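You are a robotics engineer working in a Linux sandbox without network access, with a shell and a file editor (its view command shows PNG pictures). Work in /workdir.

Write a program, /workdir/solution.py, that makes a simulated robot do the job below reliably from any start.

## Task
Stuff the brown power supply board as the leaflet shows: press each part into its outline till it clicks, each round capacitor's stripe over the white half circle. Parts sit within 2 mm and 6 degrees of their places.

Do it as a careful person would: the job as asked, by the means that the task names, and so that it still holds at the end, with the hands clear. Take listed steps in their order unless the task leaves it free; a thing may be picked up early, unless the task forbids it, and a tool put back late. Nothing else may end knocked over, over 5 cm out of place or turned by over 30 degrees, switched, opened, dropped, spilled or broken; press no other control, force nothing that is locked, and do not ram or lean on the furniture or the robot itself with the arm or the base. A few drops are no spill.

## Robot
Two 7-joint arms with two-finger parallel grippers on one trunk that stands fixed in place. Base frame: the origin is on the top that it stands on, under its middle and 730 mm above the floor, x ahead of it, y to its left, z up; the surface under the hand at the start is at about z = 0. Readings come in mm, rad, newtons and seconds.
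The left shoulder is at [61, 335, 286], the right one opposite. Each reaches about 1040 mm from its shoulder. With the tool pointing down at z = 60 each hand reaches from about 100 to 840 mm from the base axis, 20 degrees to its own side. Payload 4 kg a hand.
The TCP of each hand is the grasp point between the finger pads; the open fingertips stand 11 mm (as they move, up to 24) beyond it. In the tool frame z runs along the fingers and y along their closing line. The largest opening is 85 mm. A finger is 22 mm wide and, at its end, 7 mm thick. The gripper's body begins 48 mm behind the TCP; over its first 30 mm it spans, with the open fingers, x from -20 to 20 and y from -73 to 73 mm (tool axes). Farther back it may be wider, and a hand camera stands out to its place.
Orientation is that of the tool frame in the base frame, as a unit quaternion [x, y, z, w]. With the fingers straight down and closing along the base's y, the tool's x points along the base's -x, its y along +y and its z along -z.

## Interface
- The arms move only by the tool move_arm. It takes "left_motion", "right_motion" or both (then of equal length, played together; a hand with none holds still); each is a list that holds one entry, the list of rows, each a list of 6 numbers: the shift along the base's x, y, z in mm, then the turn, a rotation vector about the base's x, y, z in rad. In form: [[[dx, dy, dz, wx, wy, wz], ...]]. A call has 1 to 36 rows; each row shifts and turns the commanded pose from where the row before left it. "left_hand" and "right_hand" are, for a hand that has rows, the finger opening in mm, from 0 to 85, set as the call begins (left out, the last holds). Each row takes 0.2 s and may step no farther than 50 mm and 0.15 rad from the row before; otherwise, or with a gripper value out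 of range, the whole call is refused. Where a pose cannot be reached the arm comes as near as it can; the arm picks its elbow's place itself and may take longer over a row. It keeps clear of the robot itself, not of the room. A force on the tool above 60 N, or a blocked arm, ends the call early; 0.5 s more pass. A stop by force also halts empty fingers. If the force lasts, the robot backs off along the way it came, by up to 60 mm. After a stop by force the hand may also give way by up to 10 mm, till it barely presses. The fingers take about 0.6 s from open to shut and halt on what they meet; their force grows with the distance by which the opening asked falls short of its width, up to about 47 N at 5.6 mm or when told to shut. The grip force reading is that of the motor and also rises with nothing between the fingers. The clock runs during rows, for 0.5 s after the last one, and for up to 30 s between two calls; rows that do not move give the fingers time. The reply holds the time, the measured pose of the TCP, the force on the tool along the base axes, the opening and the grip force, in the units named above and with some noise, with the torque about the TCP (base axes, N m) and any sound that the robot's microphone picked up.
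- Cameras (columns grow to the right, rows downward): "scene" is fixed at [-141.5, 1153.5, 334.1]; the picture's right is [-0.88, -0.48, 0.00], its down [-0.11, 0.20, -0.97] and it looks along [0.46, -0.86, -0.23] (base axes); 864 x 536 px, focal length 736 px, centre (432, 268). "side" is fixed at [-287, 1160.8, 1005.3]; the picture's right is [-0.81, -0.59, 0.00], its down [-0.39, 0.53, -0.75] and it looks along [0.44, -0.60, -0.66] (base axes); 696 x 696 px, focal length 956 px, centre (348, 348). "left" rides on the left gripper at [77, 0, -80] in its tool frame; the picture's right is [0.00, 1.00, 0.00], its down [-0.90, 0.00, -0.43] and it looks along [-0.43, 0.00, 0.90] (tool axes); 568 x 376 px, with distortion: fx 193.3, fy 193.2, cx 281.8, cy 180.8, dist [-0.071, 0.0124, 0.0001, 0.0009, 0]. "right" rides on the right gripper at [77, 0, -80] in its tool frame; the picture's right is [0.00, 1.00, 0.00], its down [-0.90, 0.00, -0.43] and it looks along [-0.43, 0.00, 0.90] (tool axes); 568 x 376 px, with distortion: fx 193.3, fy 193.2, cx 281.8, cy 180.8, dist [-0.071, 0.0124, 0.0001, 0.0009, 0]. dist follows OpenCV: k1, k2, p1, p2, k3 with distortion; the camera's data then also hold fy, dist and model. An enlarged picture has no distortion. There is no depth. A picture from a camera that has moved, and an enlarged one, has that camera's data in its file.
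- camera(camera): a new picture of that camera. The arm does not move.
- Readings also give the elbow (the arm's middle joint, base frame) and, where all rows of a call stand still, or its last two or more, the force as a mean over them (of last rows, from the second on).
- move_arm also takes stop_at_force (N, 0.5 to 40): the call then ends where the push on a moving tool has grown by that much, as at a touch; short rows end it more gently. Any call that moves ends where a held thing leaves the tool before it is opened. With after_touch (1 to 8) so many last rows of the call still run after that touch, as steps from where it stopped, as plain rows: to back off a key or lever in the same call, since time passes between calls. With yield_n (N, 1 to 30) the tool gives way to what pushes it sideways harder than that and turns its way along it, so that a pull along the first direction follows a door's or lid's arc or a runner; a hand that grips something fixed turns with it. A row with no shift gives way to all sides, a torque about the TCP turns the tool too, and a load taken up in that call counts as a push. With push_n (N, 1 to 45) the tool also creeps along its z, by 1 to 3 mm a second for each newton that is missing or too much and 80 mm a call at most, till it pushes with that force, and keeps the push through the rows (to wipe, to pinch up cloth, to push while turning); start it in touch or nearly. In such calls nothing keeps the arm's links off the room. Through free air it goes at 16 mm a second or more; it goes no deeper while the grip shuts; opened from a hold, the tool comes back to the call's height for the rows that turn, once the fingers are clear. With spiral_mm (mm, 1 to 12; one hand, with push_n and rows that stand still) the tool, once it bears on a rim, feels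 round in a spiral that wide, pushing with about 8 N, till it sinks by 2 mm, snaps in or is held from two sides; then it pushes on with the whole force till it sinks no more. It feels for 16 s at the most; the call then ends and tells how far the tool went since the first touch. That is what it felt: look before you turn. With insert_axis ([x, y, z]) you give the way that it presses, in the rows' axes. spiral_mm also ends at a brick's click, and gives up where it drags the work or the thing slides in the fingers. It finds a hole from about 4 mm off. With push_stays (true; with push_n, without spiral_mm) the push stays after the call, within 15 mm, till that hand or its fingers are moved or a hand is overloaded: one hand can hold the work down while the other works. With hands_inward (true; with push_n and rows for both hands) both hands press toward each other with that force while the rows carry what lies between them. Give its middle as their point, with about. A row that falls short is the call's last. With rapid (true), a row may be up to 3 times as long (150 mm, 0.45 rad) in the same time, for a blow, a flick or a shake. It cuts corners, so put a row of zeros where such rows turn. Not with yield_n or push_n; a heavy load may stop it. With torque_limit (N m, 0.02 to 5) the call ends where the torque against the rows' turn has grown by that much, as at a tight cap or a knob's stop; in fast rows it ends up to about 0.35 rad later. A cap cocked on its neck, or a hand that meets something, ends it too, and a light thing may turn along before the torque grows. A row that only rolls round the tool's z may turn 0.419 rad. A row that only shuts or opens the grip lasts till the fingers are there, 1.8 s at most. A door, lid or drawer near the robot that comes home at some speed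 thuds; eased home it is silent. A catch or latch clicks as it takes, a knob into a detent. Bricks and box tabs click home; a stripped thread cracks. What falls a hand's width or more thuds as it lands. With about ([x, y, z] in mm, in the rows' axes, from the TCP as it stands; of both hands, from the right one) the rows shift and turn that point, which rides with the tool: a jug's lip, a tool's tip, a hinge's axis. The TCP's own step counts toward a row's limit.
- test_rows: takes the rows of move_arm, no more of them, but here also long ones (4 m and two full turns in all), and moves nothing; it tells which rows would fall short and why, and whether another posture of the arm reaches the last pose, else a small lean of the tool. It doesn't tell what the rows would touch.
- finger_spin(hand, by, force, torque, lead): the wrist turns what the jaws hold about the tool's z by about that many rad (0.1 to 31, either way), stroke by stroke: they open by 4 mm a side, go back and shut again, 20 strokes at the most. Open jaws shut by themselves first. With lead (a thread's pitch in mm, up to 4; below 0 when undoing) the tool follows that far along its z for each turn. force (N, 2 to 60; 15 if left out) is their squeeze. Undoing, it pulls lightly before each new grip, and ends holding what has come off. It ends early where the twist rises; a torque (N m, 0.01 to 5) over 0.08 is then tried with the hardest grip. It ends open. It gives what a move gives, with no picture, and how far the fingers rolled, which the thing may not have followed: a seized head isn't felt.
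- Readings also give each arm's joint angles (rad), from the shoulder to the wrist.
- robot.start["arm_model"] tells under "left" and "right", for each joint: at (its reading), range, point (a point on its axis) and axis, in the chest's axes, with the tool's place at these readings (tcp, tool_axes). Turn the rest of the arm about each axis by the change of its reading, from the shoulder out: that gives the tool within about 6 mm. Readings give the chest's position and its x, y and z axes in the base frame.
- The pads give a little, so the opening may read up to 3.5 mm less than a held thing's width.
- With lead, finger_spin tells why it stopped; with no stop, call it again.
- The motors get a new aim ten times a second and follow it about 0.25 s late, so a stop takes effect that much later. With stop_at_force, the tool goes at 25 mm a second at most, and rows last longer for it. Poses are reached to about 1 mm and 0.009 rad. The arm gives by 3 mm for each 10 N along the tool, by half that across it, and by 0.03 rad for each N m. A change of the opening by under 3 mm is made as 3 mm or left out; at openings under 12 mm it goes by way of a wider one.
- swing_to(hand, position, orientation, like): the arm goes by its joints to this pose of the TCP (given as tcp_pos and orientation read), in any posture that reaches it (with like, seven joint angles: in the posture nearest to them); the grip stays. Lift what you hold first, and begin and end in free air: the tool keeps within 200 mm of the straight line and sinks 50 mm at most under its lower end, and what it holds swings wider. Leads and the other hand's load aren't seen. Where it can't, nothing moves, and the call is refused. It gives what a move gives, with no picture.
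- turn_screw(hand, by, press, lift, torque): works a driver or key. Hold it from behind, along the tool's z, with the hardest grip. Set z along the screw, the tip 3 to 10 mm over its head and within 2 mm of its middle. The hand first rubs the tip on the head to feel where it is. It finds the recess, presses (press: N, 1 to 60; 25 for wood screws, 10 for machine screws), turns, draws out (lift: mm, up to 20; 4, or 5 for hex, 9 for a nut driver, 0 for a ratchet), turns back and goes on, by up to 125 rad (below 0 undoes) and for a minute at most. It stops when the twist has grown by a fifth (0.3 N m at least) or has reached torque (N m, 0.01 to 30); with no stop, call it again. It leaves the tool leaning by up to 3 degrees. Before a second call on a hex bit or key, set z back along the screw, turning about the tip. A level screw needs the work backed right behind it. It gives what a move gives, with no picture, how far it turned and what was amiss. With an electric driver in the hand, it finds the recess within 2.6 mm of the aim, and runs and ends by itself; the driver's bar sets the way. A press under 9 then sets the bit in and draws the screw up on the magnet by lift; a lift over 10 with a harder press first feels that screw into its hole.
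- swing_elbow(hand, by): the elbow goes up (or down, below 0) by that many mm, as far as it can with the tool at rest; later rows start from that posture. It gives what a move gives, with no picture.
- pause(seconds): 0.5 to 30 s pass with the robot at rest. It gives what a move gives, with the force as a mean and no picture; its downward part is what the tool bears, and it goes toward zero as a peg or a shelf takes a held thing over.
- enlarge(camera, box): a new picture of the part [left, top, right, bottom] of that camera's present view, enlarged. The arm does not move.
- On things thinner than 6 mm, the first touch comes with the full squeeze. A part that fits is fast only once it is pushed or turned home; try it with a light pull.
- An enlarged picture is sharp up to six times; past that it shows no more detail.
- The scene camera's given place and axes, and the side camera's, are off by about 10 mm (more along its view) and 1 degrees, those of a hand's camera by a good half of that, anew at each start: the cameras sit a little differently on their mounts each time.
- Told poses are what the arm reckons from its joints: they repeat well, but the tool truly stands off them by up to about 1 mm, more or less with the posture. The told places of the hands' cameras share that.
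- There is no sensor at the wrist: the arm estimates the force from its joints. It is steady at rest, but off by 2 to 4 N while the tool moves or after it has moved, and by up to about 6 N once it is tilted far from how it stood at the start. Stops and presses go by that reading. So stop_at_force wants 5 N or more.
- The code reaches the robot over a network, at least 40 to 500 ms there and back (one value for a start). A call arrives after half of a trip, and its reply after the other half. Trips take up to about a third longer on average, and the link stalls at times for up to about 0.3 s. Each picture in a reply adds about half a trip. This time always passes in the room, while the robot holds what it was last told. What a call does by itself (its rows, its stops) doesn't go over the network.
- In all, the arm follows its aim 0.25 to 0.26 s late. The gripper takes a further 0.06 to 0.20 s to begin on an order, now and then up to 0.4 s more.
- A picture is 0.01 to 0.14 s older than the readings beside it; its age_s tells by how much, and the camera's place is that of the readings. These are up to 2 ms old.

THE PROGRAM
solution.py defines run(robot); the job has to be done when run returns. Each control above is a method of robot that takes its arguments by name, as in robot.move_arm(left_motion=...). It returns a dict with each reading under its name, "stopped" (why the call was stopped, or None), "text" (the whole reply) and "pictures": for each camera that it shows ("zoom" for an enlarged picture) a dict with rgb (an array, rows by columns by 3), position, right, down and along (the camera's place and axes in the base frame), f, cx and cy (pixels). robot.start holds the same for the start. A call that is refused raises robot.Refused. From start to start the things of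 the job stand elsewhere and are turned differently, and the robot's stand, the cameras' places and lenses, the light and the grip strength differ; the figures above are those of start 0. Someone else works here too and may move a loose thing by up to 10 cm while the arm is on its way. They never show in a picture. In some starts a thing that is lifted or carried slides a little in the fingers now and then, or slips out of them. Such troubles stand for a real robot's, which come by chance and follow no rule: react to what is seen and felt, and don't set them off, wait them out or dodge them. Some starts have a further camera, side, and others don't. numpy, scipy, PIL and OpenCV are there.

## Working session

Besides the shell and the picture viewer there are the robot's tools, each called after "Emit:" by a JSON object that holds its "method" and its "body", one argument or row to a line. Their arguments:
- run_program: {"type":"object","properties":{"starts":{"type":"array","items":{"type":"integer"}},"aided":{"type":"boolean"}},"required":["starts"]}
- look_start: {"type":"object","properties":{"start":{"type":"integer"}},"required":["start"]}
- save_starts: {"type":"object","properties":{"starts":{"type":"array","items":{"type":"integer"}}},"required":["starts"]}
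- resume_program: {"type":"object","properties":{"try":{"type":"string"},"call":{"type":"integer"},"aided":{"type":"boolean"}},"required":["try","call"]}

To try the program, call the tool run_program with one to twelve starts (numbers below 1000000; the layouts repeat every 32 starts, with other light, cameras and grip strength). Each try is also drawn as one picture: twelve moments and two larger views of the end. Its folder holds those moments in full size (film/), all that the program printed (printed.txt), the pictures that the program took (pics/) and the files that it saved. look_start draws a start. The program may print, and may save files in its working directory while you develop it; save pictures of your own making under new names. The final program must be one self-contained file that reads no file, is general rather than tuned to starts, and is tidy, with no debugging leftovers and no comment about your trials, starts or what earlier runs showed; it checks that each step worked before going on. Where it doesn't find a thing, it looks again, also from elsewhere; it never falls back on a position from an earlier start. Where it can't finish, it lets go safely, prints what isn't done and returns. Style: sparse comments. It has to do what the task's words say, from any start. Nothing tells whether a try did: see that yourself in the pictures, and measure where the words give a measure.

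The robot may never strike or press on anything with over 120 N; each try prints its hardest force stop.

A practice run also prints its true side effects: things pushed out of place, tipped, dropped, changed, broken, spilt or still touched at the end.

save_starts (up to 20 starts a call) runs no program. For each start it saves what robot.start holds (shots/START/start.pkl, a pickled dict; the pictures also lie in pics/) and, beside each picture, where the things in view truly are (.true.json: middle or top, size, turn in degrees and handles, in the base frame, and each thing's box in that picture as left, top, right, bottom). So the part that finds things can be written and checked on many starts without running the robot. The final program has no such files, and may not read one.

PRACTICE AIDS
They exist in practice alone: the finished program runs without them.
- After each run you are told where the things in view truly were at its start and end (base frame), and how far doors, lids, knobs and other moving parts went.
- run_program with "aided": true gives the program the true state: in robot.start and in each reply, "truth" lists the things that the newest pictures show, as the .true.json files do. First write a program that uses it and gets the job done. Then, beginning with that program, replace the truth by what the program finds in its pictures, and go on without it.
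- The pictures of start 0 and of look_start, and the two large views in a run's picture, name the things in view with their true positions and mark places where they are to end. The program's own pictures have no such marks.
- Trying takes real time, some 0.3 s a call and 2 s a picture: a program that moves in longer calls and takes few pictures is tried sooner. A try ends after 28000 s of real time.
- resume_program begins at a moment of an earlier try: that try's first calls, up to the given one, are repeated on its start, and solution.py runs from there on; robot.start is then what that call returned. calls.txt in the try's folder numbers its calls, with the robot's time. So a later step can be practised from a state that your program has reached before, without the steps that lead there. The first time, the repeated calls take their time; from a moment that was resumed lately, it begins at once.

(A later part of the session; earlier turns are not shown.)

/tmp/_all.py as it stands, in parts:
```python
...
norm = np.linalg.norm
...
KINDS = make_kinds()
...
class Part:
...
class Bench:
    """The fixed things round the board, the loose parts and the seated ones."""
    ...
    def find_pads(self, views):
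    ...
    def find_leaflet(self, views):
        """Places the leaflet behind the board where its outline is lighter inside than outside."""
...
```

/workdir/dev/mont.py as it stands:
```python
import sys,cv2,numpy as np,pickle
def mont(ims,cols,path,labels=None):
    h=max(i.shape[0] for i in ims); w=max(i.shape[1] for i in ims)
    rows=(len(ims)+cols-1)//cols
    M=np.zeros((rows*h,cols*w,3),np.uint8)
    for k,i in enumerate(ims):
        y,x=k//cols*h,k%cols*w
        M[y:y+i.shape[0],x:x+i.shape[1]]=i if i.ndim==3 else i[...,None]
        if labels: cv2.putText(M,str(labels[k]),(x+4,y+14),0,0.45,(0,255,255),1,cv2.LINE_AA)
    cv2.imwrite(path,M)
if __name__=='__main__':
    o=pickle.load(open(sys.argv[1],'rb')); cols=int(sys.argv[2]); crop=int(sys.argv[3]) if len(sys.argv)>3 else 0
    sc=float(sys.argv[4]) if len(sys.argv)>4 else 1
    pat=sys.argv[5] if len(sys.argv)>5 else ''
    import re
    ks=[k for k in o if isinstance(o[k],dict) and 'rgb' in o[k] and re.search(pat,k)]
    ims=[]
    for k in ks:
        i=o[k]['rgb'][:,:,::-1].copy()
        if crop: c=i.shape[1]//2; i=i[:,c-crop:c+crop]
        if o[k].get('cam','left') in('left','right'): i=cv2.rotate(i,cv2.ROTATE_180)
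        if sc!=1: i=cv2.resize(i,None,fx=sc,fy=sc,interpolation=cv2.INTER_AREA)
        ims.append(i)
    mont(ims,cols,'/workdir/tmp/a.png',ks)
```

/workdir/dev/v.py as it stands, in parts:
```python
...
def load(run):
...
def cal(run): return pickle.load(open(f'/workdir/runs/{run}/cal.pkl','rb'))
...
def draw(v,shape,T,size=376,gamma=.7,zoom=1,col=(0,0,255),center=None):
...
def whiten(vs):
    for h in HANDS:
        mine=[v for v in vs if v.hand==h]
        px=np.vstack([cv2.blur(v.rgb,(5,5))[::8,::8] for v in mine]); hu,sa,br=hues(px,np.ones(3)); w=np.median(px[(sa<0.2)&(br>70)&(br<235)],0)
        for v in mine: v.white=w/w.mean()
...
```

Emit:
{"method": "run_program", "body": {
  "starts": [0,2,4,5,6,7,8,9,11,12],
  "aided": true
}}

```text
start 0: the program ran to its end; ended at 983 s after 452 calls; force stops 0; side effects: none; picture: runs/020_start0/film.png
truly, at the start (base frame, mm): short white header middle [471.0, 91.0, 5.0], turned 161.0 degrees; long cream header middle [501.0, 638.0, 5.0], turned -60.0 degrees; blue relay middle [475.0, 388.0, 8.0], turned -77.0 degrees; yellow block capacitor middle [44.0, 121.0, 6.0], turned 131.0 degrees; yellow block capacitor middle [159.0, 610.0, 6.0], turned -60.0 degrees; red dipped capacitor middle [571.0, 512.0, 6.0], turned 27.0 degrees; red dipped capacitor middle [474.0, 250.0, 6.0], turned 77.0 degrees; black round capacitor middle [658.0, -79.0, 6.0], turned 160.0 degrees; black round capacitor middle [307.0, 121.0, 6.0], turned 84.0 degrees; green round capacitor middle [184.0, 338.0, 8.0], turned 54.0 degrees; green round capacitor middle [520.0, 492.0, 8.0], turned 177.0 degrees; green round capacitor middle [186.0, 123.0, 8.0], turned 1.0 degrees; copper line choke middle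 [341.0, 456.0, 17.0], turned -172.0 degrees; copper line choke middle [438.0, 411.0, 9.0], turned 97.0 degrees; small teal transformer middle [444.0, 198.0, 10.0], turned 122.0 degrees; large yellow transformer middle [146.0, 224.0, 17.0], turned 108.0 degrees
truly, at the end (base frame, mm): short white header middle [471.0, 91.0, 5.0], turned 161.0 degrees; long cream header middle [501.0, 638.0, 5.0], turned -60.0 degrees; blue relay middle [475.0, 388.0, 8.0], turned -77.0 degrees; yellow block capacitor middle [44.0, 121.0, 6.0], turned 131.0 degrees; yellow block capacitor middle [159.0, 610.0, 6.0], turned -60.0 degrees; red dipped capacitor middle [571.0, 512.0, 6.0], turned 27.0 degrees; red dipped capacitor middle [474.0, 250.0, 6.0], turned 77.0 degrees; black round capacitor middle [307.0, 121.0, 6.0], turned 84.0 degrees; green round capacitor middle [184.0, 338.0, 8.0], turned 54.0 degrees; green round capacitor middle [520.0, 492.0, 8.0], turned 177.0 degrees; green round capacitor middle [186.0, 123.0, 8.0], turned 1.0 degrees; copper line choke middle [341.0, 456.0, 17.0], turned -172.0 degrees; copper line choke middle [438.0, 411.0, 9.0], turned 97.0 degrees; small teal transformer middle [444.0, 198.0, 10.0], turned 122.0 degrees; large yellow transformer middle [146.0, 224.0, 17.0], turned 108.0 degrees; finned heat sink middle [365.0, 139.0, 8.0], turned -86.0 degrees

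start 2: the program ran to its end; ended at 904 s after 476 calls; force stops 0; side effects: none; picture: runs/020_start2/film.png
truly, at the start (base frame, mm): short white header middle [397.0, -9.0, 5.0], turned 99.0 degrees; long cream header middle [450.0, 329.0, 5.0], turned 4.0 degrees; blue relay middle [195.0, 537.0, 8.0], turned -165.0 degrees; yellow block capacitor middle [135.0, 106.0, 6.0], turned 119.0 degrees; yellow block capacitor middle [394.0, 59.0, 6.0], turned -171.0 degrees; red dipped capacitor middle [379.0, 518.0, 6.0], turned 176.0 degrees; red dipped capacitor middle [431.0, 258.0, 6.0], turned 112.0 degrees; black round capacitor middle [145.0, -289.0, 6.0], turned 133.0 degrees; black round capacitor middle [382.0, -286.0, 6.0], turned 11.0 degrees; green round capacitor middle [464.0, 141.0, 8.0], turned -146.0 degrees; green round capacitor middle [202.0, 273.0, 8.0], turned -123.0 degrees; green round capacitor middle [306.0, -276.0, 8.0], turned -99.0 degrees; copper line choke middle [526.0, 410.0, 9.0], turned 53.0 degrees; copper line choke middle [300.0, 558.0, 9.0], turned 38.0 degrees; small teal transformer middle [551.0, -177.0, 10.0], turned 29.0 degrees; large yellow transformer middle [314.0, 22.0, 17.0], turned 19.0 degrees
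truly, at the end (base frame, mm): short white header middle [397.0, -9.0, 5.0], turned 99.0 degrees; long cream header middle [450.0, 329.0, 5.0], turned 4.0 degrees; blue relay middle [195.0, 537.0, 8.0], turned -165.0 degrees; yellow block capacitor middle [135.0, 106.0, 6.0], turned 119.0 degrees; yellow block capacitor middle [394.0, 59.0, 6.0], turned -171.0 degrees; red dipped capacitor middle [379.0, 518.0, 6.0], turned 176.0 degrees; red dipped capacitor middle [431.0, 258.0, 6.0], turned 112.0 degrees; black round capacitor middle [145.0, -289.0, 6.0], turned 133.0 degrees; black round capacitor middle [382.0, -286.0, 6.0], turned 11.0 degrees; green round capacitor middle [464.0, 141.0, 8.0], turned -146.0 degrees; green round capacitor middle [202.0, 273.0, 8.0], turned -123.0 degrees; green round capacitor middle [306.0, -276.0, 8.0], turned -99.0 degrees; copper line choke middle [526.0, 410.0, 9.0], turned 53.0 degrees; copper line choke middle [300.0, 558.0, 9.0], turned 38.0 degrees; small teal transformer middle [551.0, -177.0, 10.0], turned 29.0 degrees; large yellow transformer middle [314.0, 22.0, 17.0], turned 19.0 degrees

start 4: the program ran to its end; ended at 913 s after 448 calls; force stops 0; side effects: none; picture: runs/020_start4/film.png
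truly, at the start (base frame, mm): short white header middle [284.0, 40.0, 5.0], turned 125.0 degrees; long cream header middle [150.0, 242.0, 5.0], turned -135.0 degrees; blue relay middle [372.0, 579.0, 8.0], turned 7.0 degrees; yellow block capacitor middle [267.0, -22.0, 6.0], turned -41.0 degrees; yellow block capacitor middle [387.0, 172.0, 7.0], turned -91.0 degrees; red dipped capacitor middle [285.0, 628.0, 6.0], turned 107.0 degrees; red dipped capacitor middle [415.0, 642.0, 6.0], turned -171.0 degrees; black round capacitor middle [121.0, -120.0, 6.0], turned -141.0 degrees; black round capacitor middle [335.0, 111.0, 6.0], turned -35.0 degrees; green round capacitor middle [457.0, 554.0, 8.0], turned -134.0 degrees; green round capacitor middle [98.0, 205.0, 8.0], turned -82.0 degrees; green round capacitor middle [401.0, -213.0, 8.0], turned -89.0 degrees; copper line choke middle [315.0, 403.0, 14.0], turned 0.0 degrees; copper line choke middle [420.0, 239.0, 9.0], turned -6.0 degrees; small teal transformer middle [115.0, -44.0, 10.0], turned -83.0 degrees; large yellow transformer middle [595.0, -117.0, 17.0], turned -160.0 degrees
truly, at the end (base frame, mm): short white header middle [284.0, 40.0, 5.0], turned 125.0 degrees; long cream header middle [150.0, 242.0, 5.0], turned -135.0 degrees; blue relay middle [372.0, 579.0, 8.0], turned 7.0 degrees; yellow block capacitor middle [267.0, -22.0, 6.0], turned -41.0 degrees; yellow block capacitor middle [387.0, 172.0, 7.0], turned -91.0 degrees; red dipped capacitor middle [285.0, 628.0, 6.0], turned 107.0 degrees; red dipped capacitor middle [415.0, 642.0, 6.0], turned -171.0 degrees; black round capacitor middle [121.0, -120.0, 6.0], turned -141.0 degrees; black round capacitor middle [335.0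, 111.0, 6.0], turned -35.0 degrees; green round capacitor middle [457.0, 554.0, 8.0], turned -134.0 degrees; green round capacitor middle [98.0, 205.0, 8.0], turned -82.0 degrees; green round capacitor middle [401.0, -213.0, 8.0], turned -89.0 degrees; copper line choke middle [315.0, 403.0, 14.0], turned 0.0 degrees; copper line choke middle [420.0, 239.0, 9.0], turned -6.0 degrees; small teal transformer middle [115.0, -44.0, 10.0], turned -83.0 degrees; large yellow transformer middle [595.0, -117.0, 17.0], turned -160.0 degrees

start 5: the program ran to its end; ended at 826 s after 460 calls; force stops 0; side effects: none; picture: runs/020_start5/film.png
truly, at the start (base frame, mm): short white header middle [98.0, 129.0, 5.0], turned 178.0 degrees; long cream header middle [259.0, 769.0, 5.0], turned 7.0 degrees; blue relay middle [431.0, 476.0, 8.0], turned -66.0 degrees; yellow block capacitor middle [464.0, 359.0, 6.0], turned 171.0 degrees; yellow block capacitor middle [594.0, 595.0, 6.0], turned -67.0 degrees; red dipped capacitor middle [575.0, 652.0, 6.0], turned -102.0 degrees; red dipped capacitor middle [114.0, 495.0, 6.0], turned -2.0 degrees; black round capacitor middle [417.0, 260.0, 6.0], turned -106.0 degrees; black round capacitor middle [159.0, 369.0, 6.0], turned 130.0 degrees; green round capacitor middle [369.0, 741.0, 8.0], turned -97.0 degrees; green round capacitor middle [148.0, 557.0, 8.0], turned 85.0 degrees; green round capacitor middle [420.0, -52.0, 12.0], turned -127.0 degrees; copper line choke middle [520.0, 731.0, 9.0], turned -123.0 degrees; copper line choke middle [475.0, 307.0, 9.0], turned -82.0 degrees; small teal transformer middle [182.0, 315.0, 10.0], turned -18.0 degrees; large yellow transformer middle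 [313.0, 188.0, 17.0], turned 157.0 degrees
truly, at the end (base frame, mm): short white header middle [98.0, 129.0, 5.0], turned 178.0 degrees; long cream header middle [259.0, 769.0, 5.0], turned 7.0 degrees; blue relay middle [431.0, 476.0, 8.0], turned -66.0 degrees; yellow block capacitor middle [464.0, 359.0, 6.0], turned 171.0 degrees; yellow block capacitor middle [594.0, 595.0, 6.0], turned -67.0 degrees; red dipped capacitor middle [575.0, 652.0, 6.0], turned -102.0 degrees; red dipped capacitor middle [114.0, 495.0, 6.0], turned -2.0 degrees; black round capacitor middle [417.0, 260.0, 6.0], turned -106.0 degrees; black round capacitor middle [159.0, 369.0, 6.0], turned 130.0 degrees; green round capacitor middle [369.0, 741.0, 8.0], turned -97.0 degrees; green round capacitor middle [148.0, 557.0, 8.0], turned 85.0 degrees; green round capacitor middle [420.0, -52.0, 12.0], turned -127.0 degrees; copper line choke middle [520.0, 731.0, 9.0], turned -123.0 degrees; copper line choke middle [475.0, 307.0, 9.0], turned -82.0 degrees; small teal transformer middle [182.0, 315.0, 10.0], turned -18.0 degrees; large yellow transformer middle [313.0, 188.0, 17.0], turned 157.0 degrees

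start 6: the program ran to its end; ended at 852 s after 489 calls; force stops 0; side effects: none; picture: runs/020_start6/film.png
truly, at the start (base frame, mm): short white header middle [482.0, -28.0, 5.0], turned -101.0 degrees; long cream header middle [185.0, 310.0, 5.0], turned -89.0 degrees; blue relay middle [450.0, 517.0, 8.0], turned 148.0 degrees; yellow block capacitor middle [221.0, 20.0, 6.0], turned 153.0 degrees; yellow block capacitor middle [385.0, 438.0, 23.0], turned 71.0 degrees; red dipped capacitor middle [472.0, 184.0, 6.0], turned 156.0 degrees; red dipped capacitor middle [286.0, 57.0, 6.0], turned 163.0 degrees; black round capacitor middle [141.0, 36.0, 6.0], turned -161.0 degrees; black round capacitor middle [114.0, -86.0, 6.0], turned 159.0 degrees; green round capacitor middle [195.0, 104.0, 8.0], turned 122.0 degrees; green round capacitor middle [154.0, 366.0, 8.0], turned -99.0 degrees; green round capacitor middle [509.0, -246.0, 8.0], turned -69.0 degrees; copper line choke middle [436.0, 266.0, 9.0], turned -145.0 degrees; copper line choke middle [531.0, 455.0, 9.0], turned -113.0 degrees; small teal transformer middle [477.0, -78.0, 10.0], turned 59.0 degrees; large yellow transformer middle [152.0, -239.0, 17.0], turned -10.0 degrees
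truly, at the end (base frame, mm): short white header middle [482.0, -28.0, 5.0], turned -101.0 degrees; long cream header middle [185.0, 310.0, 5.0], turned -89.0 degrees; blue relay middle [450.0, 517.0, 8.0], turned 148.0 degrees; yellow block capacitor middle [221.0, 20.0, 6.0], turned 153.0 degrees; yellow block capacitor middle [385.0, 438.0, 23.0], turned 71.0 degrees; red dipped capacitor middle [472.0, 184.0, 6.0], turned 156.0 degrees; red dipped capacitor middle [286.0, 57.0, 6.0], turned 163.0 degrees; black round capacitor middle [141.0, 36.0, 6.0], turned -161.0 degrees; black round capacitor middle [114.0, -86.0, 6.0], turned 159.0 degrees; green round capacitor middle [195.0, 104.0, 8.0], turned 122.0 degrees; green round capacitor middle [154.0, 366.0, 8.0], turned -99.0 degrees; green round capacitor middle [509.0, -246.0, 8.0], turned -69.0 degrees; copper line choke middle [436.0, 266.0, 9.0], turned -145.0 degrees; copper line choke middle [531.0, 455.0, 9.0], turned -113.0 degrees; small teal transformer middle [477.0, -78.0, 10.0], turned 59.0 degrees; large yellow transformer middle [152.0, -239.0, 17.0], turned -10.0 degrees

start 7: the program ran to its end; ended at 804 s after 420 calls; force stops 0; side effects: none; picture: runs/020_start7/film.png
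truly, at the start (base frame, mm): short white header middle [83.0, -3.0, 5.0], turned 93.0 degrees; long cream header middle [123.0, 645.0, 5.0], turned -170.0 degrees; blue relay middle [451.0, 550.0, 10.0], turned -85.0 degrees; yellow block capacitor middle [342.0, 242.0, 6.0], turned -8.0 degrees; yellow block capacitor middle [94.0, 591.0, 6.0], turned 31.0 degrees; red dipped capacitor middle [412.0, 752.0, 6.0], turned -47.0 degrees; red dipped capacitor middle [489.0, 509.0, 6.0], turned 55.0 degrees; black round capacitor middle [489.0, 177.0, 6.0], turned 44.0 degrees; black round capacitor middle [198.0, 239.0, 6.0], turned 72.0 degrees; green round capacitor middle [504.0, 753.0, 8.0], turned -75.0 degrees; green round capacitor middle [145.0, 582.0, 8.0], turned 23.0 degrees; green round capacitor middle [426.0, 201.0, 8.0], turned 138.0 degrees; copper line choke middle [346.0, 749.0, 9.0], turned -14.0 degrees; copper line choke middle [185.0, 476.0, 9.0], turned 120.0 degrees; small teal transformer middle [340.0, 129.0, 10.0], turned 106.0 degrees; large yellow transformer middle [167.0, 300.0, 17.0], turned 113.0 degrees
truly, at the end (base frame, mm): short white header middle [83.0, -3.0, 5.0], turned 93.0 degrees; long cream header middle [123.0, 645.0, 5.0], turned -170.0 degrees; blue relay middle [451.0, 550.0, 10.0], turned -85.0 degrees; yellow block capacitor middle [342.0, 242.0, 6.0], turned -8.0 degrees; yellow block capacitor middle [94.0, 591.0, 6.0], turned 31.0 degrees; red dipped capacitor middle [412.0, 752.0, 6.0], turned -47.0 degrees; red dipped capacitor middle [489.0, 509.0, 6.0], turned 55.0 degrees; black round capacitor middle [489.0, 177.0, 6.0], turned 44.0 degrees; black round capacitor middle [198.0, 239.0, 6.0], turned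 72.0 degrees; green round capacitor middle [504.0, 753.0, 8.0], turned -75.0 degrees; green round capacitor middle [145.0, 582.0, 8.0], turned 23.0 degrees; green round capacitor middle [426.0, 201.0, 8.0], turned 138.0 degrees; copper line choke middle [346.0, 749.0, 9.0], turned -14.0 degrees; copper line choke middle [185.0, 476.0, 9.0], turned 120.0 degrees; small teal transformer middle [340.0, 129.0, 10.0], turned 106.0 degrees; large yellow transformer middle [167.0, 300.0, 17.0], turned 113.0 degrees

start 8: the program ran to its end; ended at 909 s after 488 calls; force stops 0; side effects: none; picture: runs/020_start8/film.png
truly, at the start (base frame, mm): short white header middle [430.0, 12.0, 7.0], turned 30.0 degrees; long cream header middle [190.0, 307.0, 5.0], turned -77.0 degrees; blue relay middle [201.0, 413.0, 8.0], turned 97.0 degrees; yellow block capacitor middle [146.0, 137.0, 6.0], turned 98.0 degrees; yellow block capacitor middle [587.0, 562.0, 6.0], turned 99.0 degrees; red dipped capacitor middle [542.0, 578.0, 6.0], turned -170.0 degrees; red dipped capacitor middle [474.0, 221.0, 6.0], turned 67.0 degrees; black round capacitor middle [302.0, -176.0, 6.0], turned -131.0 degrees; black round capacitor middle [94.0, 202.0, 6.0], turned -177.0 degrees; green round capacitor middle [417.0, 640.0, 8.0], turned -58.0 degrees; green round capacitor middle [281.0, 625.0, 8.0], turned -45.0 degrees; green round capacitor middle [255.0, 138.0, 8.0], turned 180.0 degrees; copper line choke middle [233.0, 451.0, 14.0], turned -157.0 degrees; copper line choke middle [167.0, 511.0, 9.0], turned 66.0 degrees; small teal transformer middle [199.0, -101.0, 10.0], turned 176.0 degrees; large yellow transformer middle [328.0, 59.0, 17.0], turned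 -142.0 degrees
truly, at the end (base frame, mm): short white header middle [430.0, 12.0, 7.0], turned 30.0 degrees; long cream header middle [190.0, 307.0, 5.0], turned -77.0 degrees; blue relay middle [201.0, 413.0, 8.0], turned 97.0 degrees; yellow block capacitor middle [146.0, 137.0, 6.0], turned 98.0 degrees; yellow block capacitor middle [587.0, 562.0, 6.0], turned 99.0 degrees; red dipped capacitor middle [542.0, 578.0, 6.0], turned -170.0 degrees; red dipped capacitor middle [474.0, 221.0, 6.0], turned 67.0 degrees; black round capacitor middle [302.0, -176.0, 6.0], turned -131.0 degrees; black round capacitor middle [94.0, 202.0, 6.0], turned -177.0 degrees; green round capacitor middle [417.0, 640.0, 8.0], turned -58.0 degrees; green round capacitor middle [281.0, 625.0, 8.0], turned -45.0 degrees; green round capacitor middle [255.0, 138.0, 8.0], turned 180.0 degrees; copper line choke middle [233.0, 451.0, 14.0], turned -157.0 degrees; copper line choke middle [167.0, 511.0, 9.0], turned 66.0 degrees; small teal transformer middle [199.0, -101.0, 10.0], turned 176.0 degrees; large yellow transformer middle [328.0, 59.0, 17.0], turned -142.0 degrees

start 9: the program ran to its end; ended at 723 s after 398 calls; force stops 0; side effects: none; picture: runs/020_start9/film.png
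truly, at the start (base frame, mm): short white header middle [210.0, -190.0, 5.0], turned -116.0 degrees; long cream header middle [174.0, 439.0, 5.0], turned 103.0 degrees; blue relay middle [362.0, 625.0, 8.0], turned -28.0 degrees; yellow block capacitor middle [177.0, 221.0, 6.0], turned 20.0 degrees; yellow block capacitor middle [153.0, 334.0, 6.0], turned -103.0 degrees; red dipped capacitor middle [469.0, 319.0, 6.0], turned -151.0 degrees; red dipped capacitor middle [76.0, 554.0, 6.0], turned 96.0 degrees; black round capacitor middle [402.0, 160.0, 6.0], turned -34.0 degrees; black round capacitor middle [313.0, 55.0, 6.0], turned -87.0 degrees; green round capacitor middle [472.0, 664.0, 8.0], turned -4.0 degrees; green round capacitor middle [442.0, 651.0, 8.0], turned -88.0 degrees; green round capacitor middle [303.0, 170.0, 8.0], turned -178.0 degrees; copper line choke middle [464.0, 620.0, 13.0], turned 57.0 degrees; copper line choke middle [559.0, 551.0, 9.0], turned 50.0 degrees; small teal transformer middle [525.0, -147.0, 10.0], turned 7.0 degrees; large yellow transformer middle [407.0, 72.0, 17.0], turned 70.0 degrees
truly, at the end (base frame, mm): short white header middle [210.0, -190.0, 5.0], turned -116.0 degrees; long cream header middle [174.0, 439.0, 5.0], turned 103.0 degrees; blue relay middle [362.0, 625.0, 8.0], turned -28.0 degrees; yellow block capacitor middle [177.0, 221.0, 6.0], turned 20.0 degrees; yellow block capacitor middle [153.0, 334.0, 6.0], turned -103.0 degrees; red dipped capacitor middle [469.0, 319.0, 6.0], turned -151.0 degrees; red dipped capacitor middle [76.0, 554.0, 6.0], turned 96.0 degrees; black round capacitor middle [402.0, 160.0, 6.0], turned -34.0 degrees; black round capacitor middle [313.0, 55.0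, 6.0], turned -87.0 degrees; green round capacitor middle [472.0, 664.0, 8.0], turned -4.0 degrees; green round capacitor middle [442.0, 651.0, 8.0], turned -88.0 degrees; green round capacitor middle [303.0, 170.0, 8.0], turned -178.0 degrees; copper line choke middle [464.0, 620.0, 13.0], turned 57.0 degrees; copper line choke middle [559.0, 551.0, 9.0], turned 50.0 degrees; small teal transformer middle [525.0, -147.0, 10.0], turned 7.0 degrees; large yellow transformer middle [407.0, 72.0, 17.0], turned 70.0 degrees

start 11: the program ran to its end; ended at 889 s after 473 calls; force stops 0; side effects: none; picture: runs/020_start11/film.png
truly, at the start (base frame, mm): short white header middle [601.0, 75.0, 5.0], turned -148.0 degrees; long cream header middle [629.0, 604.0, 5.0], turned 71.0 degrees; blue relay middle [203.0, 612.0, 8.0], turned 19.0 degrees; yellow block capacitor middle [446.0, 221.0, 6.0], turned 85.0 degrees; yellow block capacitor middle [211.0, 417.0, 6.0], turned 28.0 degrees; red dipped capacitor middle [395.0, 766.0, 6.0], turned 130.0 degrees; red dipped capacitor middle [582.0, 644.0, 6.0], turned -36.0 degrees; black round capacitor middle [259.0, 271.0, 6.0], turned 6.0 degrees; black round capacitor middle [278.0, 229.0, 6.0], turned -120.0 degrees; green round capacitor middle [587.0, 612.0, 8.0], turned 178.0 degrees; green round capacitor middle [291.0, 757.0, 8.0], turned 27.0 degrees; green round capacitor middle [329.0, 125.0, 8.0], turned -108.0 degrees; copper line choke middle [163.0, 724.0, 9.0], turned -83.0 degrees; copper line choke middle [449.0, 474.0, 9.0], turned -140.0 degrees; small teal transformer middle [433.0, 120.0, 10.0], turned 37.0 degrees; large yellow transformer middle [421.0, -96.0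, 17.0], turned -113.0 degrees
truly, at the end (base frame, mm): long cream header middle [629.0, 604.0, 5.0], turned 71.0 degrees; blue relay middle [203.0, 612.0, 8.0], turned 19.0 degrees; yellow block capacitor middle [446.0, 221.0, 6.0], turned 85.0 degrees; yellow block capacitor middle [211.0, 417.0, 6.0], turned 28.0 degrees; red dipped capacitor middle [395.0, 766.0, 6.0], turned 130.0 degrees; red dipped capacitor middle [582.0, 644.0, 6.0], turned -36.0 degrees; black round capacitor middle [259.0, 271.0, 6.0], turned 6.0 degrees; black round capacitor middle [278.0, 229.0, 6.0], turned -120.0 degrees; green round capacitor middle [587.0, 612.0, 8.0], turned 178.0 degrees; green round capacitor middle [291.0, 757.0, 8.0], turned 27.0 degrees; green round capacitor middle [329.0, 125.0, 8.0], turned -108.0 degrees; copper line choke middle [163.0, 724.0, 9.0], turned -83.0 degrees; copper line choke middle [449.0, 474.0, 9.0], turned -140.0 degrees; small teal transformer middle [433.0, 120.0, 10.0], turned 37.0 degrees; large yellow transformer middle [421.0, -96.0, 17.0], turned -113.0 degrees; finned heat sink middle [177.0, 205.0, 8.0], turned -96.0 degrees

start 12: the program ran to its end; ended at 908 s after 450 calls; force stops 0; side effects: none; picture: runs/020_start12/film.png
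truly, at the start (base frame, mm): short white header middle [408.0, 13.0, 5.0], turned 3.0 degrees; long cream header middle [100.0, 579.0, 5.0], turned -127.0 degrees; blue relay middle [152.0, 511.0, 8.0], turned -49.0 degrees; yellow block capacitor middle [508.0, -78.0, 6.0], turned 90.0 degrees; yellow block capacitor middle [299.0, 630.0, 6.0], turned -165.0 degrees; red dipped capacitor middle [404.0, 216.0, 6.0], turned 22.0 degrees; red dipped capacitor middle [426.0, 307.0, 6.0], turned 14.0 degrees; black round capacitor middle [126.0, -92.0, 6.0], turned -6.0 degrees; black round capacitor middle [191.0, -229.0, 6.0], turned -11.0 degrees; green round capacitor middle [164.0, 232.0, 8.0], turned -106.0 degrees; green round capacitor middle [358.0, 589.0, 8.0], turned 2.0 degrees; green round capacitor middle [252.0, -23.0, 8.0], turned 152.0 degrees; copper line choke middle [194.0, 618.0, 9.0], turned -177.0 degrees; copper line choke middle [395.0, 395.0, 9.0], turned -174.0 degrees; small teal transformer middle [383.0, 144.0, 11.0], turned 15.0 degrees; large yellow transformer middle [297.0, 72.0, 17.0], turned 42.0 degrees
truly, at the end (base frame, mm): short white header middle [408.0, 13.0, 5.0], turned 3.0 degrees; long cream header middle [100.0, 579.0, 5.0], turned -127.0 degrees; blue relay middle [152.0, 511.0, 8.0], turned -49.0 degrees; yellow block capacitor middle [508.0, -78.0, 6.0], turned 90.0 degrees; yellow block capacitor middle [299.0, 630.0, 6.0], turned -165.0 degrees; red dipped capacitor middle [404.0, 216.0, 6.0], turned 22.0 degrees; red dipped capacitor middle [426.0, 307.0, 6.0], turned 14.0 degrees; black round capacitor middle [126.0, -92.0, 6.0], turned -6.0 degrees; black round capacitor middle [191.0, -229.0, 6.0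], turned -11.0 degrees; green round capacitor middle [164.0, 232.0, 8.0], turned -106.0 degrees; green round capacitor middle [358.0, 589.0, 8.0], turned 2.0 degrees; green round capacitor middle [252.0, -23.0, 8.0], turned 152.0 degrees; copper line choke middle [194.0, 618.0, 9.0], turned -177.0 degrees; copper line choke middle [395.0, 395.0, 9.0], turned -174.0 degrees; small teal transformer middle [383.0, 144.0, 11.0], turned 15.0 degrees; large yellow transformer middle [297.0, 72.0, 17.0], turned 42.0 degrees
```

```bash
cd /workdir; tail -qn1 runs/020_*/log.txt; grep -hE "^(stand|follow|survey|refused)" runs/020_*/log.txt | cut -c1-200 | sort | uniq -c | sort -rn | head -30; grep inspect runs/020_start11/log.txt; df -h . | tail -1
```

```text
lacking [] 19 cpu 103.918299355 time 981.9 352.888
lacking [] 19 cpu 130.53650887999999 time 888.4 342.56
lacking [] 19 cpu 99.077102626 time 907.9 363.156
lacking [] 19 cpu 106.073404864 time 903.5 348.416
lacking [] 19 cpu 122.483454936 time 912.8 348.268
lacking [] 19 cpu 117.51200769399999 time 826.1 342.336
lacking [] 19 cpu 106.46666521600001 time 852.3 332.536
lacking [] 19 cpu 87.2231242 time 803.0 355.908
lacking ['short'] 18 cpu 107.90906793900001 time 908.6 325.732
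lacking [] 19 cpu 94.491460114 time 722.5 347.928
      4 stand the left arm finds no free way
      3 stand the right arm finds no free way
      1 refused right [ 1.75  0.82 -0.05  1.57  0.68  1.35  0.02] [ 1.79  0.87  0.    1.59  0.66  1.27 -0.  ] it found no way there; nothing moved
      1 refused right [ 1.75  0.77 -0.05  1.55  0.67  1.41  0.07] [ 1.79  0.87  0.    1.59  0.66  1.27 -0.  ] it found no way there; nothing moved
      1 refused right [ 1.75  0.66 -0.05  1.5   0.65  1.53  0.16] [ 1.79  0.87  0.    1.59  0.66  1.27 -0.  ] it found no way there; nothing moved
      1 refused right [ 1.71  0.93 -0.43  1.28  0.94  1.72  1.75] [ 1.74  0.99 -0.42  1.3   0.93  1.67  1.68] it found no way there; nothing moved
      1 refused right [ 1.68  0.87 -0.43  1.26  0.94  1.76  1.83] [ 1.74  0.99 -0.42  1.3   0.93  1.67  1.68] it found no way there; nothing moved
      1 refused right [ 1.63  0.74 -0.44  1.21  0.94  1.85  1.99] [ 1.74  0.99 -0.42  1.3   0.93  1.67  1.68] it found no way there; nothing moved
      1 refused right [ 1.61  0.91 -0.28  1.46  0.67  1.52  0.52] [ 1.75  0.98 -0.43  1.34  1.    1.48  0.61] it found no way there; nothing moved
      1 refused right [ 1.48  0.84 -0.12  1.57  0.33  1.57  0.43] [ 1.75  0.98 -0.43  1.34  1.    1.48  0.61] it found no way there; nothing moved
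      1 refused right [ 1.25  0.69  0.24  1.8  -0.35  1.64  0.27] [ 1.75  0.98 -0.43  1.34  1.    1.48  0.61] it found no way there; nothing moved
      1 follow no camera gets a look at a part
inspect clue 0 green 3.51 289.9 761.1 11.0 ['green'] [289.93 761.06  11.  ] green 0.52 [289.41 755.79   7.88] [ 1.   -0.08 -0.01] 115
inspect clue 1 blue 3.38 203.5 611.3 11.0 ['relay'] [203.46 611.33  11.  ] relay 0.54 [203.45 610.62   7.45] [ 0.02  1.   -0.  ] 135
inspect clue 5 green 3.08 330.0 122.7 11.0 ['green'] [330.03 122.7   11.  ] green 0.51 [330.22 127.48   7.61] [ 1.   -0.07 -0.  ] 162
inspect clue 6 red 3.04 578.2 638.3 11.0 ['red'] [578.15 638.34  11.  ] red 0.61 [581.8  641.97   6.  ] [0. 1. 0.] 187
inspect clue 11 green 2.76 586.5 607.1 11.0 ['green'] [586.53 607.09  11.  ] green 0.37 [587.48 614.12   8.03] [-0.05  1.    0.  ] 211
inspect clue 12 red 2.60 403.8 766.8 11.0 ['red'] [403.83 766.79  11.  ] red 0.65 [397.47 768.22   5.84] [-0.01  1.   -0.02] 241
inspect clue 14 yellow 2.46 449.7 220.9 11.0 ['yellow', 'large'] [449.68 220.9   11.  ] yellow 0.65 [448.41 221.2    4.9 ] [-0.02  1.    0.  ] 272
inspect clue 15 yellow 2.38 211.3 415.0 11.0 ['yellow', 'large'] [211.34 415.05  11.  ] yellow 0.63 [212.19 415.06   5.31] [-0.01 -1.   -0.05] 295
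inspect clue 16 cream 2.38 632.4 609.2 11.0 ['long'] [632.41 609.24  11.  ] long 0.71 [631.64 603.27   4.89] [-0.  1. -0.] 326
inspect clue 19 brown 2.27 201.3 -42.0 11.0 ['brown'] [201.3  -42.02  11.  ] brown 0.42 [200.53 -38.69  12.05] [ 1.   -0.09  0.  ] 358
inspect clue 21 teal 2.26 433.6 118.3 11.0 ['teal'] [433.58 118.29  11.  ] teal 0.47 [434.87 118.27   9.56] [-0.    1.   -0.07] 378
inspect clue 30 yellow 1.68 412.5 -92.1 11.0 ['yellow', 'large'] [412.55 -92.15  11.  ] large 0.38 [421.58 -96.25  19.55] [-0. -0.  1.] 409
inspect clue 31 cream 1.50 600.5 78.7 11.0 ['long'] [600.5  78.7  11. ] long 0.0 [606.38  81.11   3.6 ] [-0.    1.   -0.01] 425
inspect clue 37 brown 1.22 456.5 475.6 11.0 ['brown'] [456.54 475.58  11.  ] brown -0.24 [451.   488.37  31.44] [ 0.61 -0.27  0.75] 438
inspect clue 38 yellow 1.21 402.1 302.6 41.3 ['yellow', 'large'] [402.08 302.61  41.3 ] yellow 0.0 [400.47 319.72  34.11] [0.02 0.61 0.79] 454
inspect clue 40 copper 2.03 453.3 479.8 11.0 ['choke'] [453.32 479.78  11.  ] choke 0.56 [448.24 475.14   8.11] [ 0.    1.   -0.03] 478
inspect clue 42 copper 1.93 161.4 725.1 11.0 ['choke'] [161.4 725.1  11. ] choke 0.55 [161.79 724.3    8.72] [-0.    1.   -0.04] 496
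inspect clue 46 copper 1.51 398.6 298.9 41.3 ['choke'] [398.58 298.88  41.3 ] choke 0.03 [399.29 306.77  22.28] [0.15 0.98 0.1 ] 512
inspect clue 52 copper 1.22 243.5 297.1 41.3 ['choke'] [243.47 297.07  41.3 ] choke 0.03 [262.55 280.57  24.61] [0.92 0.36 0.12] 529
inspect clue 53 copper 1.19 243.4 379.4 41.3 ['choke'] [243.4  379.38  41.3 ] choke 0.04 [243.2  383.29  19.23] [ 0.1  -0.97  0.22] 548
inspect clue 55 copper 1.18 243.8 472.7 41.3 ['choke'] [243.75 472.69  41.3 ] choke 0.05 [242.48 473.15  18.76] [0.18 0.97 0.14] 575
inspect clue 59 copper 1.02 350.3 317.1 41.3 ['choke'] [350.34 317.09  41.3 ] choke -0.01 [363.04 322.19  22.26] [-0.04 -0.98 -0.21] 592
inspect clue 60 copper 1.01 246.5 519.3 41.3 ['choke'] [246.47 519.34  41.3 ] choke 0.07 [248.81 528.89  18.92] [-0.2   0.97  0.14] 608
inspect clue 61 copper 1.01 264.7 293.4 41.3 ['choke'] [264.68 293.35  41.3 ] choke 0.09 [267.81 276.34  23.6 ] [-0.94  0.04 -0.33] 629
inspect clue 63 dark 1.75 257.9 272.5 11.0 ['black', 'choke', 'teal'] [257.95 272.51  11.  ] black 0.53 [256.91 270.5    5.54] [ 1.   -0.09 -0.01] 655
inspect clue 67 dark 1.56 279.3 229.6 11.0 ['black', 'choke', 'teal'] [279.34 229.59  11.  ] black 0.62 [279.21 231.08   6.2 ] [ 0.99 -0.14 -0.  ] 685
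inspect clue 78 dark 1.28 57.9 -14.8 11.0 ['black', 'choke', 'teal'] [ 57.91 -14.84  11.  ] black 0.15 [ 56.94 -13.35   4.16] [0.82 0.57 0.  ] 723
inspect clue 80 dark 1.26 355.0 555.3 11.0 ['black', 'choke', 'teal'] [354.98 555.31  11.  ] black 0.22 [352.64 562.    22.03] [ 0.02 -1.    0.03] 748
inspect clue 90 dark 1.01 416.2 327.7 11.0 ['black', 'choke', 'teal'] [416.23 327.66  11.  ] black 0.19 [418.4  330.91  24.29] [-0.65  0.75 -0.12] 777
inspect clue 96 any 1.77 176.1 196.9 11.0 ['sink', 'short', 'black', 'long'] [176.06 196.87  11.  ] sink 0.7 [175.45 205.2    6.68] [-0.  1. -0.] 802
inspect clue 113 any 1.53 341.8 554.3 11.0 ['sink', 'short', 'black', 'long'] [341.77 554.34  11.  ] sink 0.58 [340.42 572.21  21.59] [-0.  1. -0.] 821
inspect clue 126 any 1.30 600.9 77.0 11.0 ['sink', 'short', 'black', 'long'] [600.95  77.05  11.  ] short 0.51 [600.23  76.64   4.17] [-0.    1.   -0.01] 851
inspect clue 139 any 1.12 263.9 474.9 41.3 ['sink', 'short', 'black', 'long'] [263.92 474.93  41.3 ] short 0.19 [264.07 472.3   29.34] [ 0.04 -0.7   0.71] 888
/dev/vda        252G  3.9G   78G   5% /
```

```bash
cd /workdir && cat >> dev/v.py <<'E'
def censused(s,run='020'):
    r='%s_start%d'%(run,s); L=load(r); vs=[v for v in L if v.tag=='survey']; whiten(vs)
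    global debug; d=debug; debug=lambda *a:0
    b=Bench(cal(r)['board']); tiles=[v for v in vs if v.f>300]
    b.find_pads(tiles); b.find_leaflet([v for v in vs if v.f<300]); debug=d
    G={}
    for v in L:
        if v.tag.startswith('clue'): G.setdefault(v.tag,[]).append(v)
    loose=[Part(KINDS[k],T,sc) for k,T,sc in pickle.load(open(f'/workdir/runs/{r}/loose.pkl','rb'))]
    return b,tiles,[(t.split()[2],float(t.split()[3]),np.array(t.split()[4:],float),V) for t,V in G.items()],loose
STARTS=[0,2,4,5,6,7,8,9,11,12]
E
cat > tmp/t.py <<'E'
exec(open('/workdir/dev/v.py').read())
import re,collections
S=collections.defaultdict(list); J=collections.defaultdict(list)
for s in STARTS:
    for l in open(f'runs/020_start{s}/log.txt'):
        if l.startswith('inspect'):
            w=l.split(); m=re.search(r"\] (\w+) (-?[\d.]+) \[",l); sc=float(m[2])
            (S[m[1]] if sc>.3 else J[m[1]]).append(sc)
            if sc>.3: S['clue '+w[3]].append(float(w[4]))
            else: J['clue '+w[3]+(' board' if float(w[7])>35 else '')].append(float(w[4]))
for k in sorted(set(S)|set(J)): print(k,np.sort(S[k]),'| junk',np.sort(J[k])[::-1][:12],len(J[k]))
E
python3 tmp/t.py; grep -h "inspect" runs/020_start8/log.txt | grep -E "any|cream"; grep -B1 -A1 follow runs/020_*/log.txt
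```

```text
black [0.51 0.53 0.53 0.54 0.54 0.56 0.56 0.57 0.57 0.57 0.58 0.58 0.58 0.59 0.59 0.6  0.6  0.61 0.62 0.63] | junk [0.26 0.22 0.2  0.19 0.19 0.19 0.18 0.17 0.15 0.15 0.14 0.13] 14
brown [0.37 0.42 0.42 0.45 0.46 0.47 0.48 0.51 0.52 0.56] | junk [-0.24 -0.25] 2
choke [0.42 0.44 0.44 0.44 0.49 0.51 0.53 0.53 0.55 0.55 0.56 0.57 0.57 0.58 0.59 0.59 0.59 0.62 0.63 0.63] | junk [0.26 0.11 0.11 0.09 0.08 0.08 0.08 0.08 0.07 0.07 0.07 0.07] 67
clue any [1.14 1.26 1.28 1.3  1.32 1.32 1.35 1.38 1.39 1.39 1.41 1.43 1.45 1.53 1.53 1.56 1.6  1.71 1.77 1.88 1.88 1.9  1.97 2.03 2.08 2.09 2.12 2.19 2.27] | junk [] 0
clue any board [] | junk [1.12 1.04 1.03 1.02 1.01 1.01] 6
clue blue [3.26 3.31 3.35 3.36 3.38 3.38 3.38 3.41 3.52 3.66] | junk [] 0
clue brown [1.07 1.71 2.02 2.07 2.08 2.11 2.22 2.23 2.25 2.27] | junk [1.22 1.16] 2
clue copper [1.59 1.75 1.82 1.87 1.88 1.92 1.93 1.96 1.96 1.98 1.99 1.99 2.01 2.02 2.03 2.07 2.08 2.19 2.27 2.36] | junk [] 0
clue copper board [] | junk [1.76 1.73 1.7  1.67 1.59 1.55 1.55 1.51 1.47 1.46 1.43 1.42] 66
clue cream [2.13 2.17 2.18 2.22 2.26 2.33 2.36 2.37 2.38 2.43] | junk [1.5  1.12 1.1  1.1  1.09 1.09 1.01] 7
clue dark [1.38 1.42 1.44 1.47 1.47 1.56 1.59 1.61 1.63 1.63 1.66 1.67 1.7  1.71 1.75 1.78 1.81 1.85 1.93 1.96] | junk [1.28 1.26 1.21 1.2  1.17 1.16 1.16 1.11 1.1  1.07 1.04 1.03] 15
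clue green [2.76 2.97 3.05 3.06 3.07 3.08 3.08 3.08 3.08 3.09 3.11 3.11 3.12 3.15 3.16 3.19 3.2  3.2  3.21 3.21 3.22 3.22 3.23 3.26 3.33 3.41 3.42 3.43 3.51 3.55] | junk [] 0
clue red [2.55 2.57 2.6  2.66 2.88 2.89 2.91 2.93 2.94 2.99 3.04 3.05 3.06 3.11 3.14 3.17 3.24 3.27 3.5  3.53] | junk [] 0
clue teal [2.26 2.33 2.36 2.4  2.42 2.47 2.49 2.52 2.59 3.03] | junk [] 0
clue yellow [1.67 1.68 1.69 1.7  1.88 1.88 2.03 2.05 2.06 2.08 2.16 2.31 2.38 2.39 2.4  2.43 2.44 2.44 2.46 2.46 2.47 2.47 2.48 2.48 2.48 2.48 2.48 2.49 2.49 2.5 ] | junk [] 0
clue yellow board [] | junk [1.49 1.48 1.31 1.29 1.28 1.28 1.21 1.2  1.16 1.16 1.11 1.1 ] 21
green [0.37 0.44 0.47 0.48 0.48 0.48 0.48 0.48 0.49 0.49 0.5  0.5  0.5  0.5  0.51 0.51 0.51 0.51 0.51 0.52 0.52 0.53 0.53 0.53 0.53 0.54 0.54 0.54 0.54 0.58] | junk [] 0
large [0.31 0.35 0.36 0.37 0.37 0.37 0.38 0.39 0.4  0.4 ] | junk [] 0
long [0.64 0.65 0.66 0.71 0.72 0.74 0.75 0.76 0.77 0.78] | junk [ 0.23  0.02  0.   -0.02 -0.09 -0.11 -0.11] 7
red [0.58 0.59 0.6  0.61 0.61 0.65 0.65 0.66 0.66 0.67 0.67 0.67 0.67 0.68 0.68 0.68 0.68 0.68 0.68 0.69] | junk [] 0
relay [0.48 0.54 0.57 0.57 0.57 0.58 0.59 0.6  0.61 0.62] | junk [] 0
short [0.51 0.57 0.59 0.6  0.61 0.63 0.63 0.67 0.67] | junk [0.2  0.19 0.18 0.17 0.15 0.13] 6
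sink [0.49 0.58 0.64 0.65 0.68 0.69 0.69 0.69 0.7  0.7  0.71 0.72 0.72 0.72 0.72 0.73 0.74 0.75 0.76 0.78] | junk [] 0
teal [0.41 0.44 0.44 0.45 0.47 0.47 0.47 0.48 0.49 0.57] | junk [] 0
yellow [0.59 0.61 0.61 0.63 0.63 0.63 0.64 0.65 0.65 0.65 0.65 0.65 0.65 0.67 0.67 0.67 0.68 0.69 0.71 0.73] | junk [0.14 0.12 0.09 0.07 0.07 0.07 0.07 0.07 0.05 0.04 0.04 0.03] 21
inspect clue 25 cream 2.13 187.5 306.1 11.0 ['long'] [187.52 306.14  11.  ] long 0.78 [187.3  306.12   4.87] [-0.  1.  0.] 360
inspect clue 35 cream 1.12 168.1 269.9 11.0 ['long'] [168.1  269.93  11.  ] long 0.23 [164.81 266.21  21.99] [-0.   0.6  0.8] 435
inspect clue 36 cream 1.09 426.2 14.5 11.0 ['long'] [426.2  14.5  11. ] long 0.02 [429.19  13.6   14.95] [ 1.    0.01 -0.  ] 450
inspect clue 78 any 2.08 393.7 -159.7 11.0 ['sink', 'short', 'black', 'long'] [ 393.71 -159.7    11.  ] sink 0.69 [ 397.83 -158.18    9.32] [-0.    0.92 -0.39] 884
inspect clue 93 any 1.71 142.6 573.9 11.0 ['sink', 'short', 'black', 'long'] [142.57 573.94  11.  ] sink 0.78 [147.98 568.68   7.77] [0. 1. 0.] 909
runs/020_start12/log.txt-inspect clue 24 yellow 2.08 301.0 73.8 11.0 ['yellow', 'large'] [300.97  73.81  11.  ] large 0.39 [296.82  71.69  20.5 ] [-0. -0.  1.] 476
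runs/020_start12/log.txt:follow no camera gets a look at a part
runs/020_start12/log.txt-inspect clue 33 yellow 1.20 336.6 378.1 41.3 ['yellow', 'large'] [336.56 378.06  41.3 ] yellow 0.09 [345.25 371.32  36.42] [-0.03 -1.    0.02] 501
```

```bash
cd /workdir && cat > tmp/mk.py <<'E'
exec(open('/workdir/dev/v.py').read())
cases=[]
for s in STARTS:
    b,tiles,G,loose=censused(s)
    for key,rank,place,V in G:
        near=[p for p in loose if norm((p.middle-place)[:2])<p.kind.reach]
        part=min(near,key=lambda p:norm((p.middle-place)[:2])) if near else None
        cases.append(dict(s=s,key=key,rank=rank,place=place,kind=part.kind.label if part else None,pose=part.pose if part else None,score=part.score if part else 0,n=len(V)))
    pickle.dump((b.__dict__,G),open(f'tmp/case{s}.pkl','wb'))
pickle.dump(cases,open('tmp/cases.pkl','wb'))
E
cat >> dev/v.py <<'E'
def allcases(starts=None,name='cases'):
    C=pickle.load(open(f'/workdir/tmp/{name}.pkl','rb'))
    for s in starts or STARTS:
        d,G=pickle.load(open(f'/workdir/tmp/case{s}.pkl','rb')); b=Bench.__new__(Bench); b.__dict__.update(d)
        for c,g in zip([c for c in C if c['s']==s],G): yield c,b,g[3]
E
python3 tmp/mk.py; cat > tmp/show.py <<'E'
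exec(open('/workdir/dev/v.py').read())
ims=[];lab=[]
for c,b,V in allcases():
    if c['kind'] in sys.argv[1].split(',') and len(V)==3:
        for v in V: ims.append(draw(v,KINDS[c['kind']],c['pose'],int(sys.argv[2]))); lab.append('%d %.2f'%(c['s'],c['score']))
mont(ims,int(sys.argv[3]),'tmp/a.png',lab)
E
python3 tmp/show.py relay,sink 160 12
```

```text
(no output)
```

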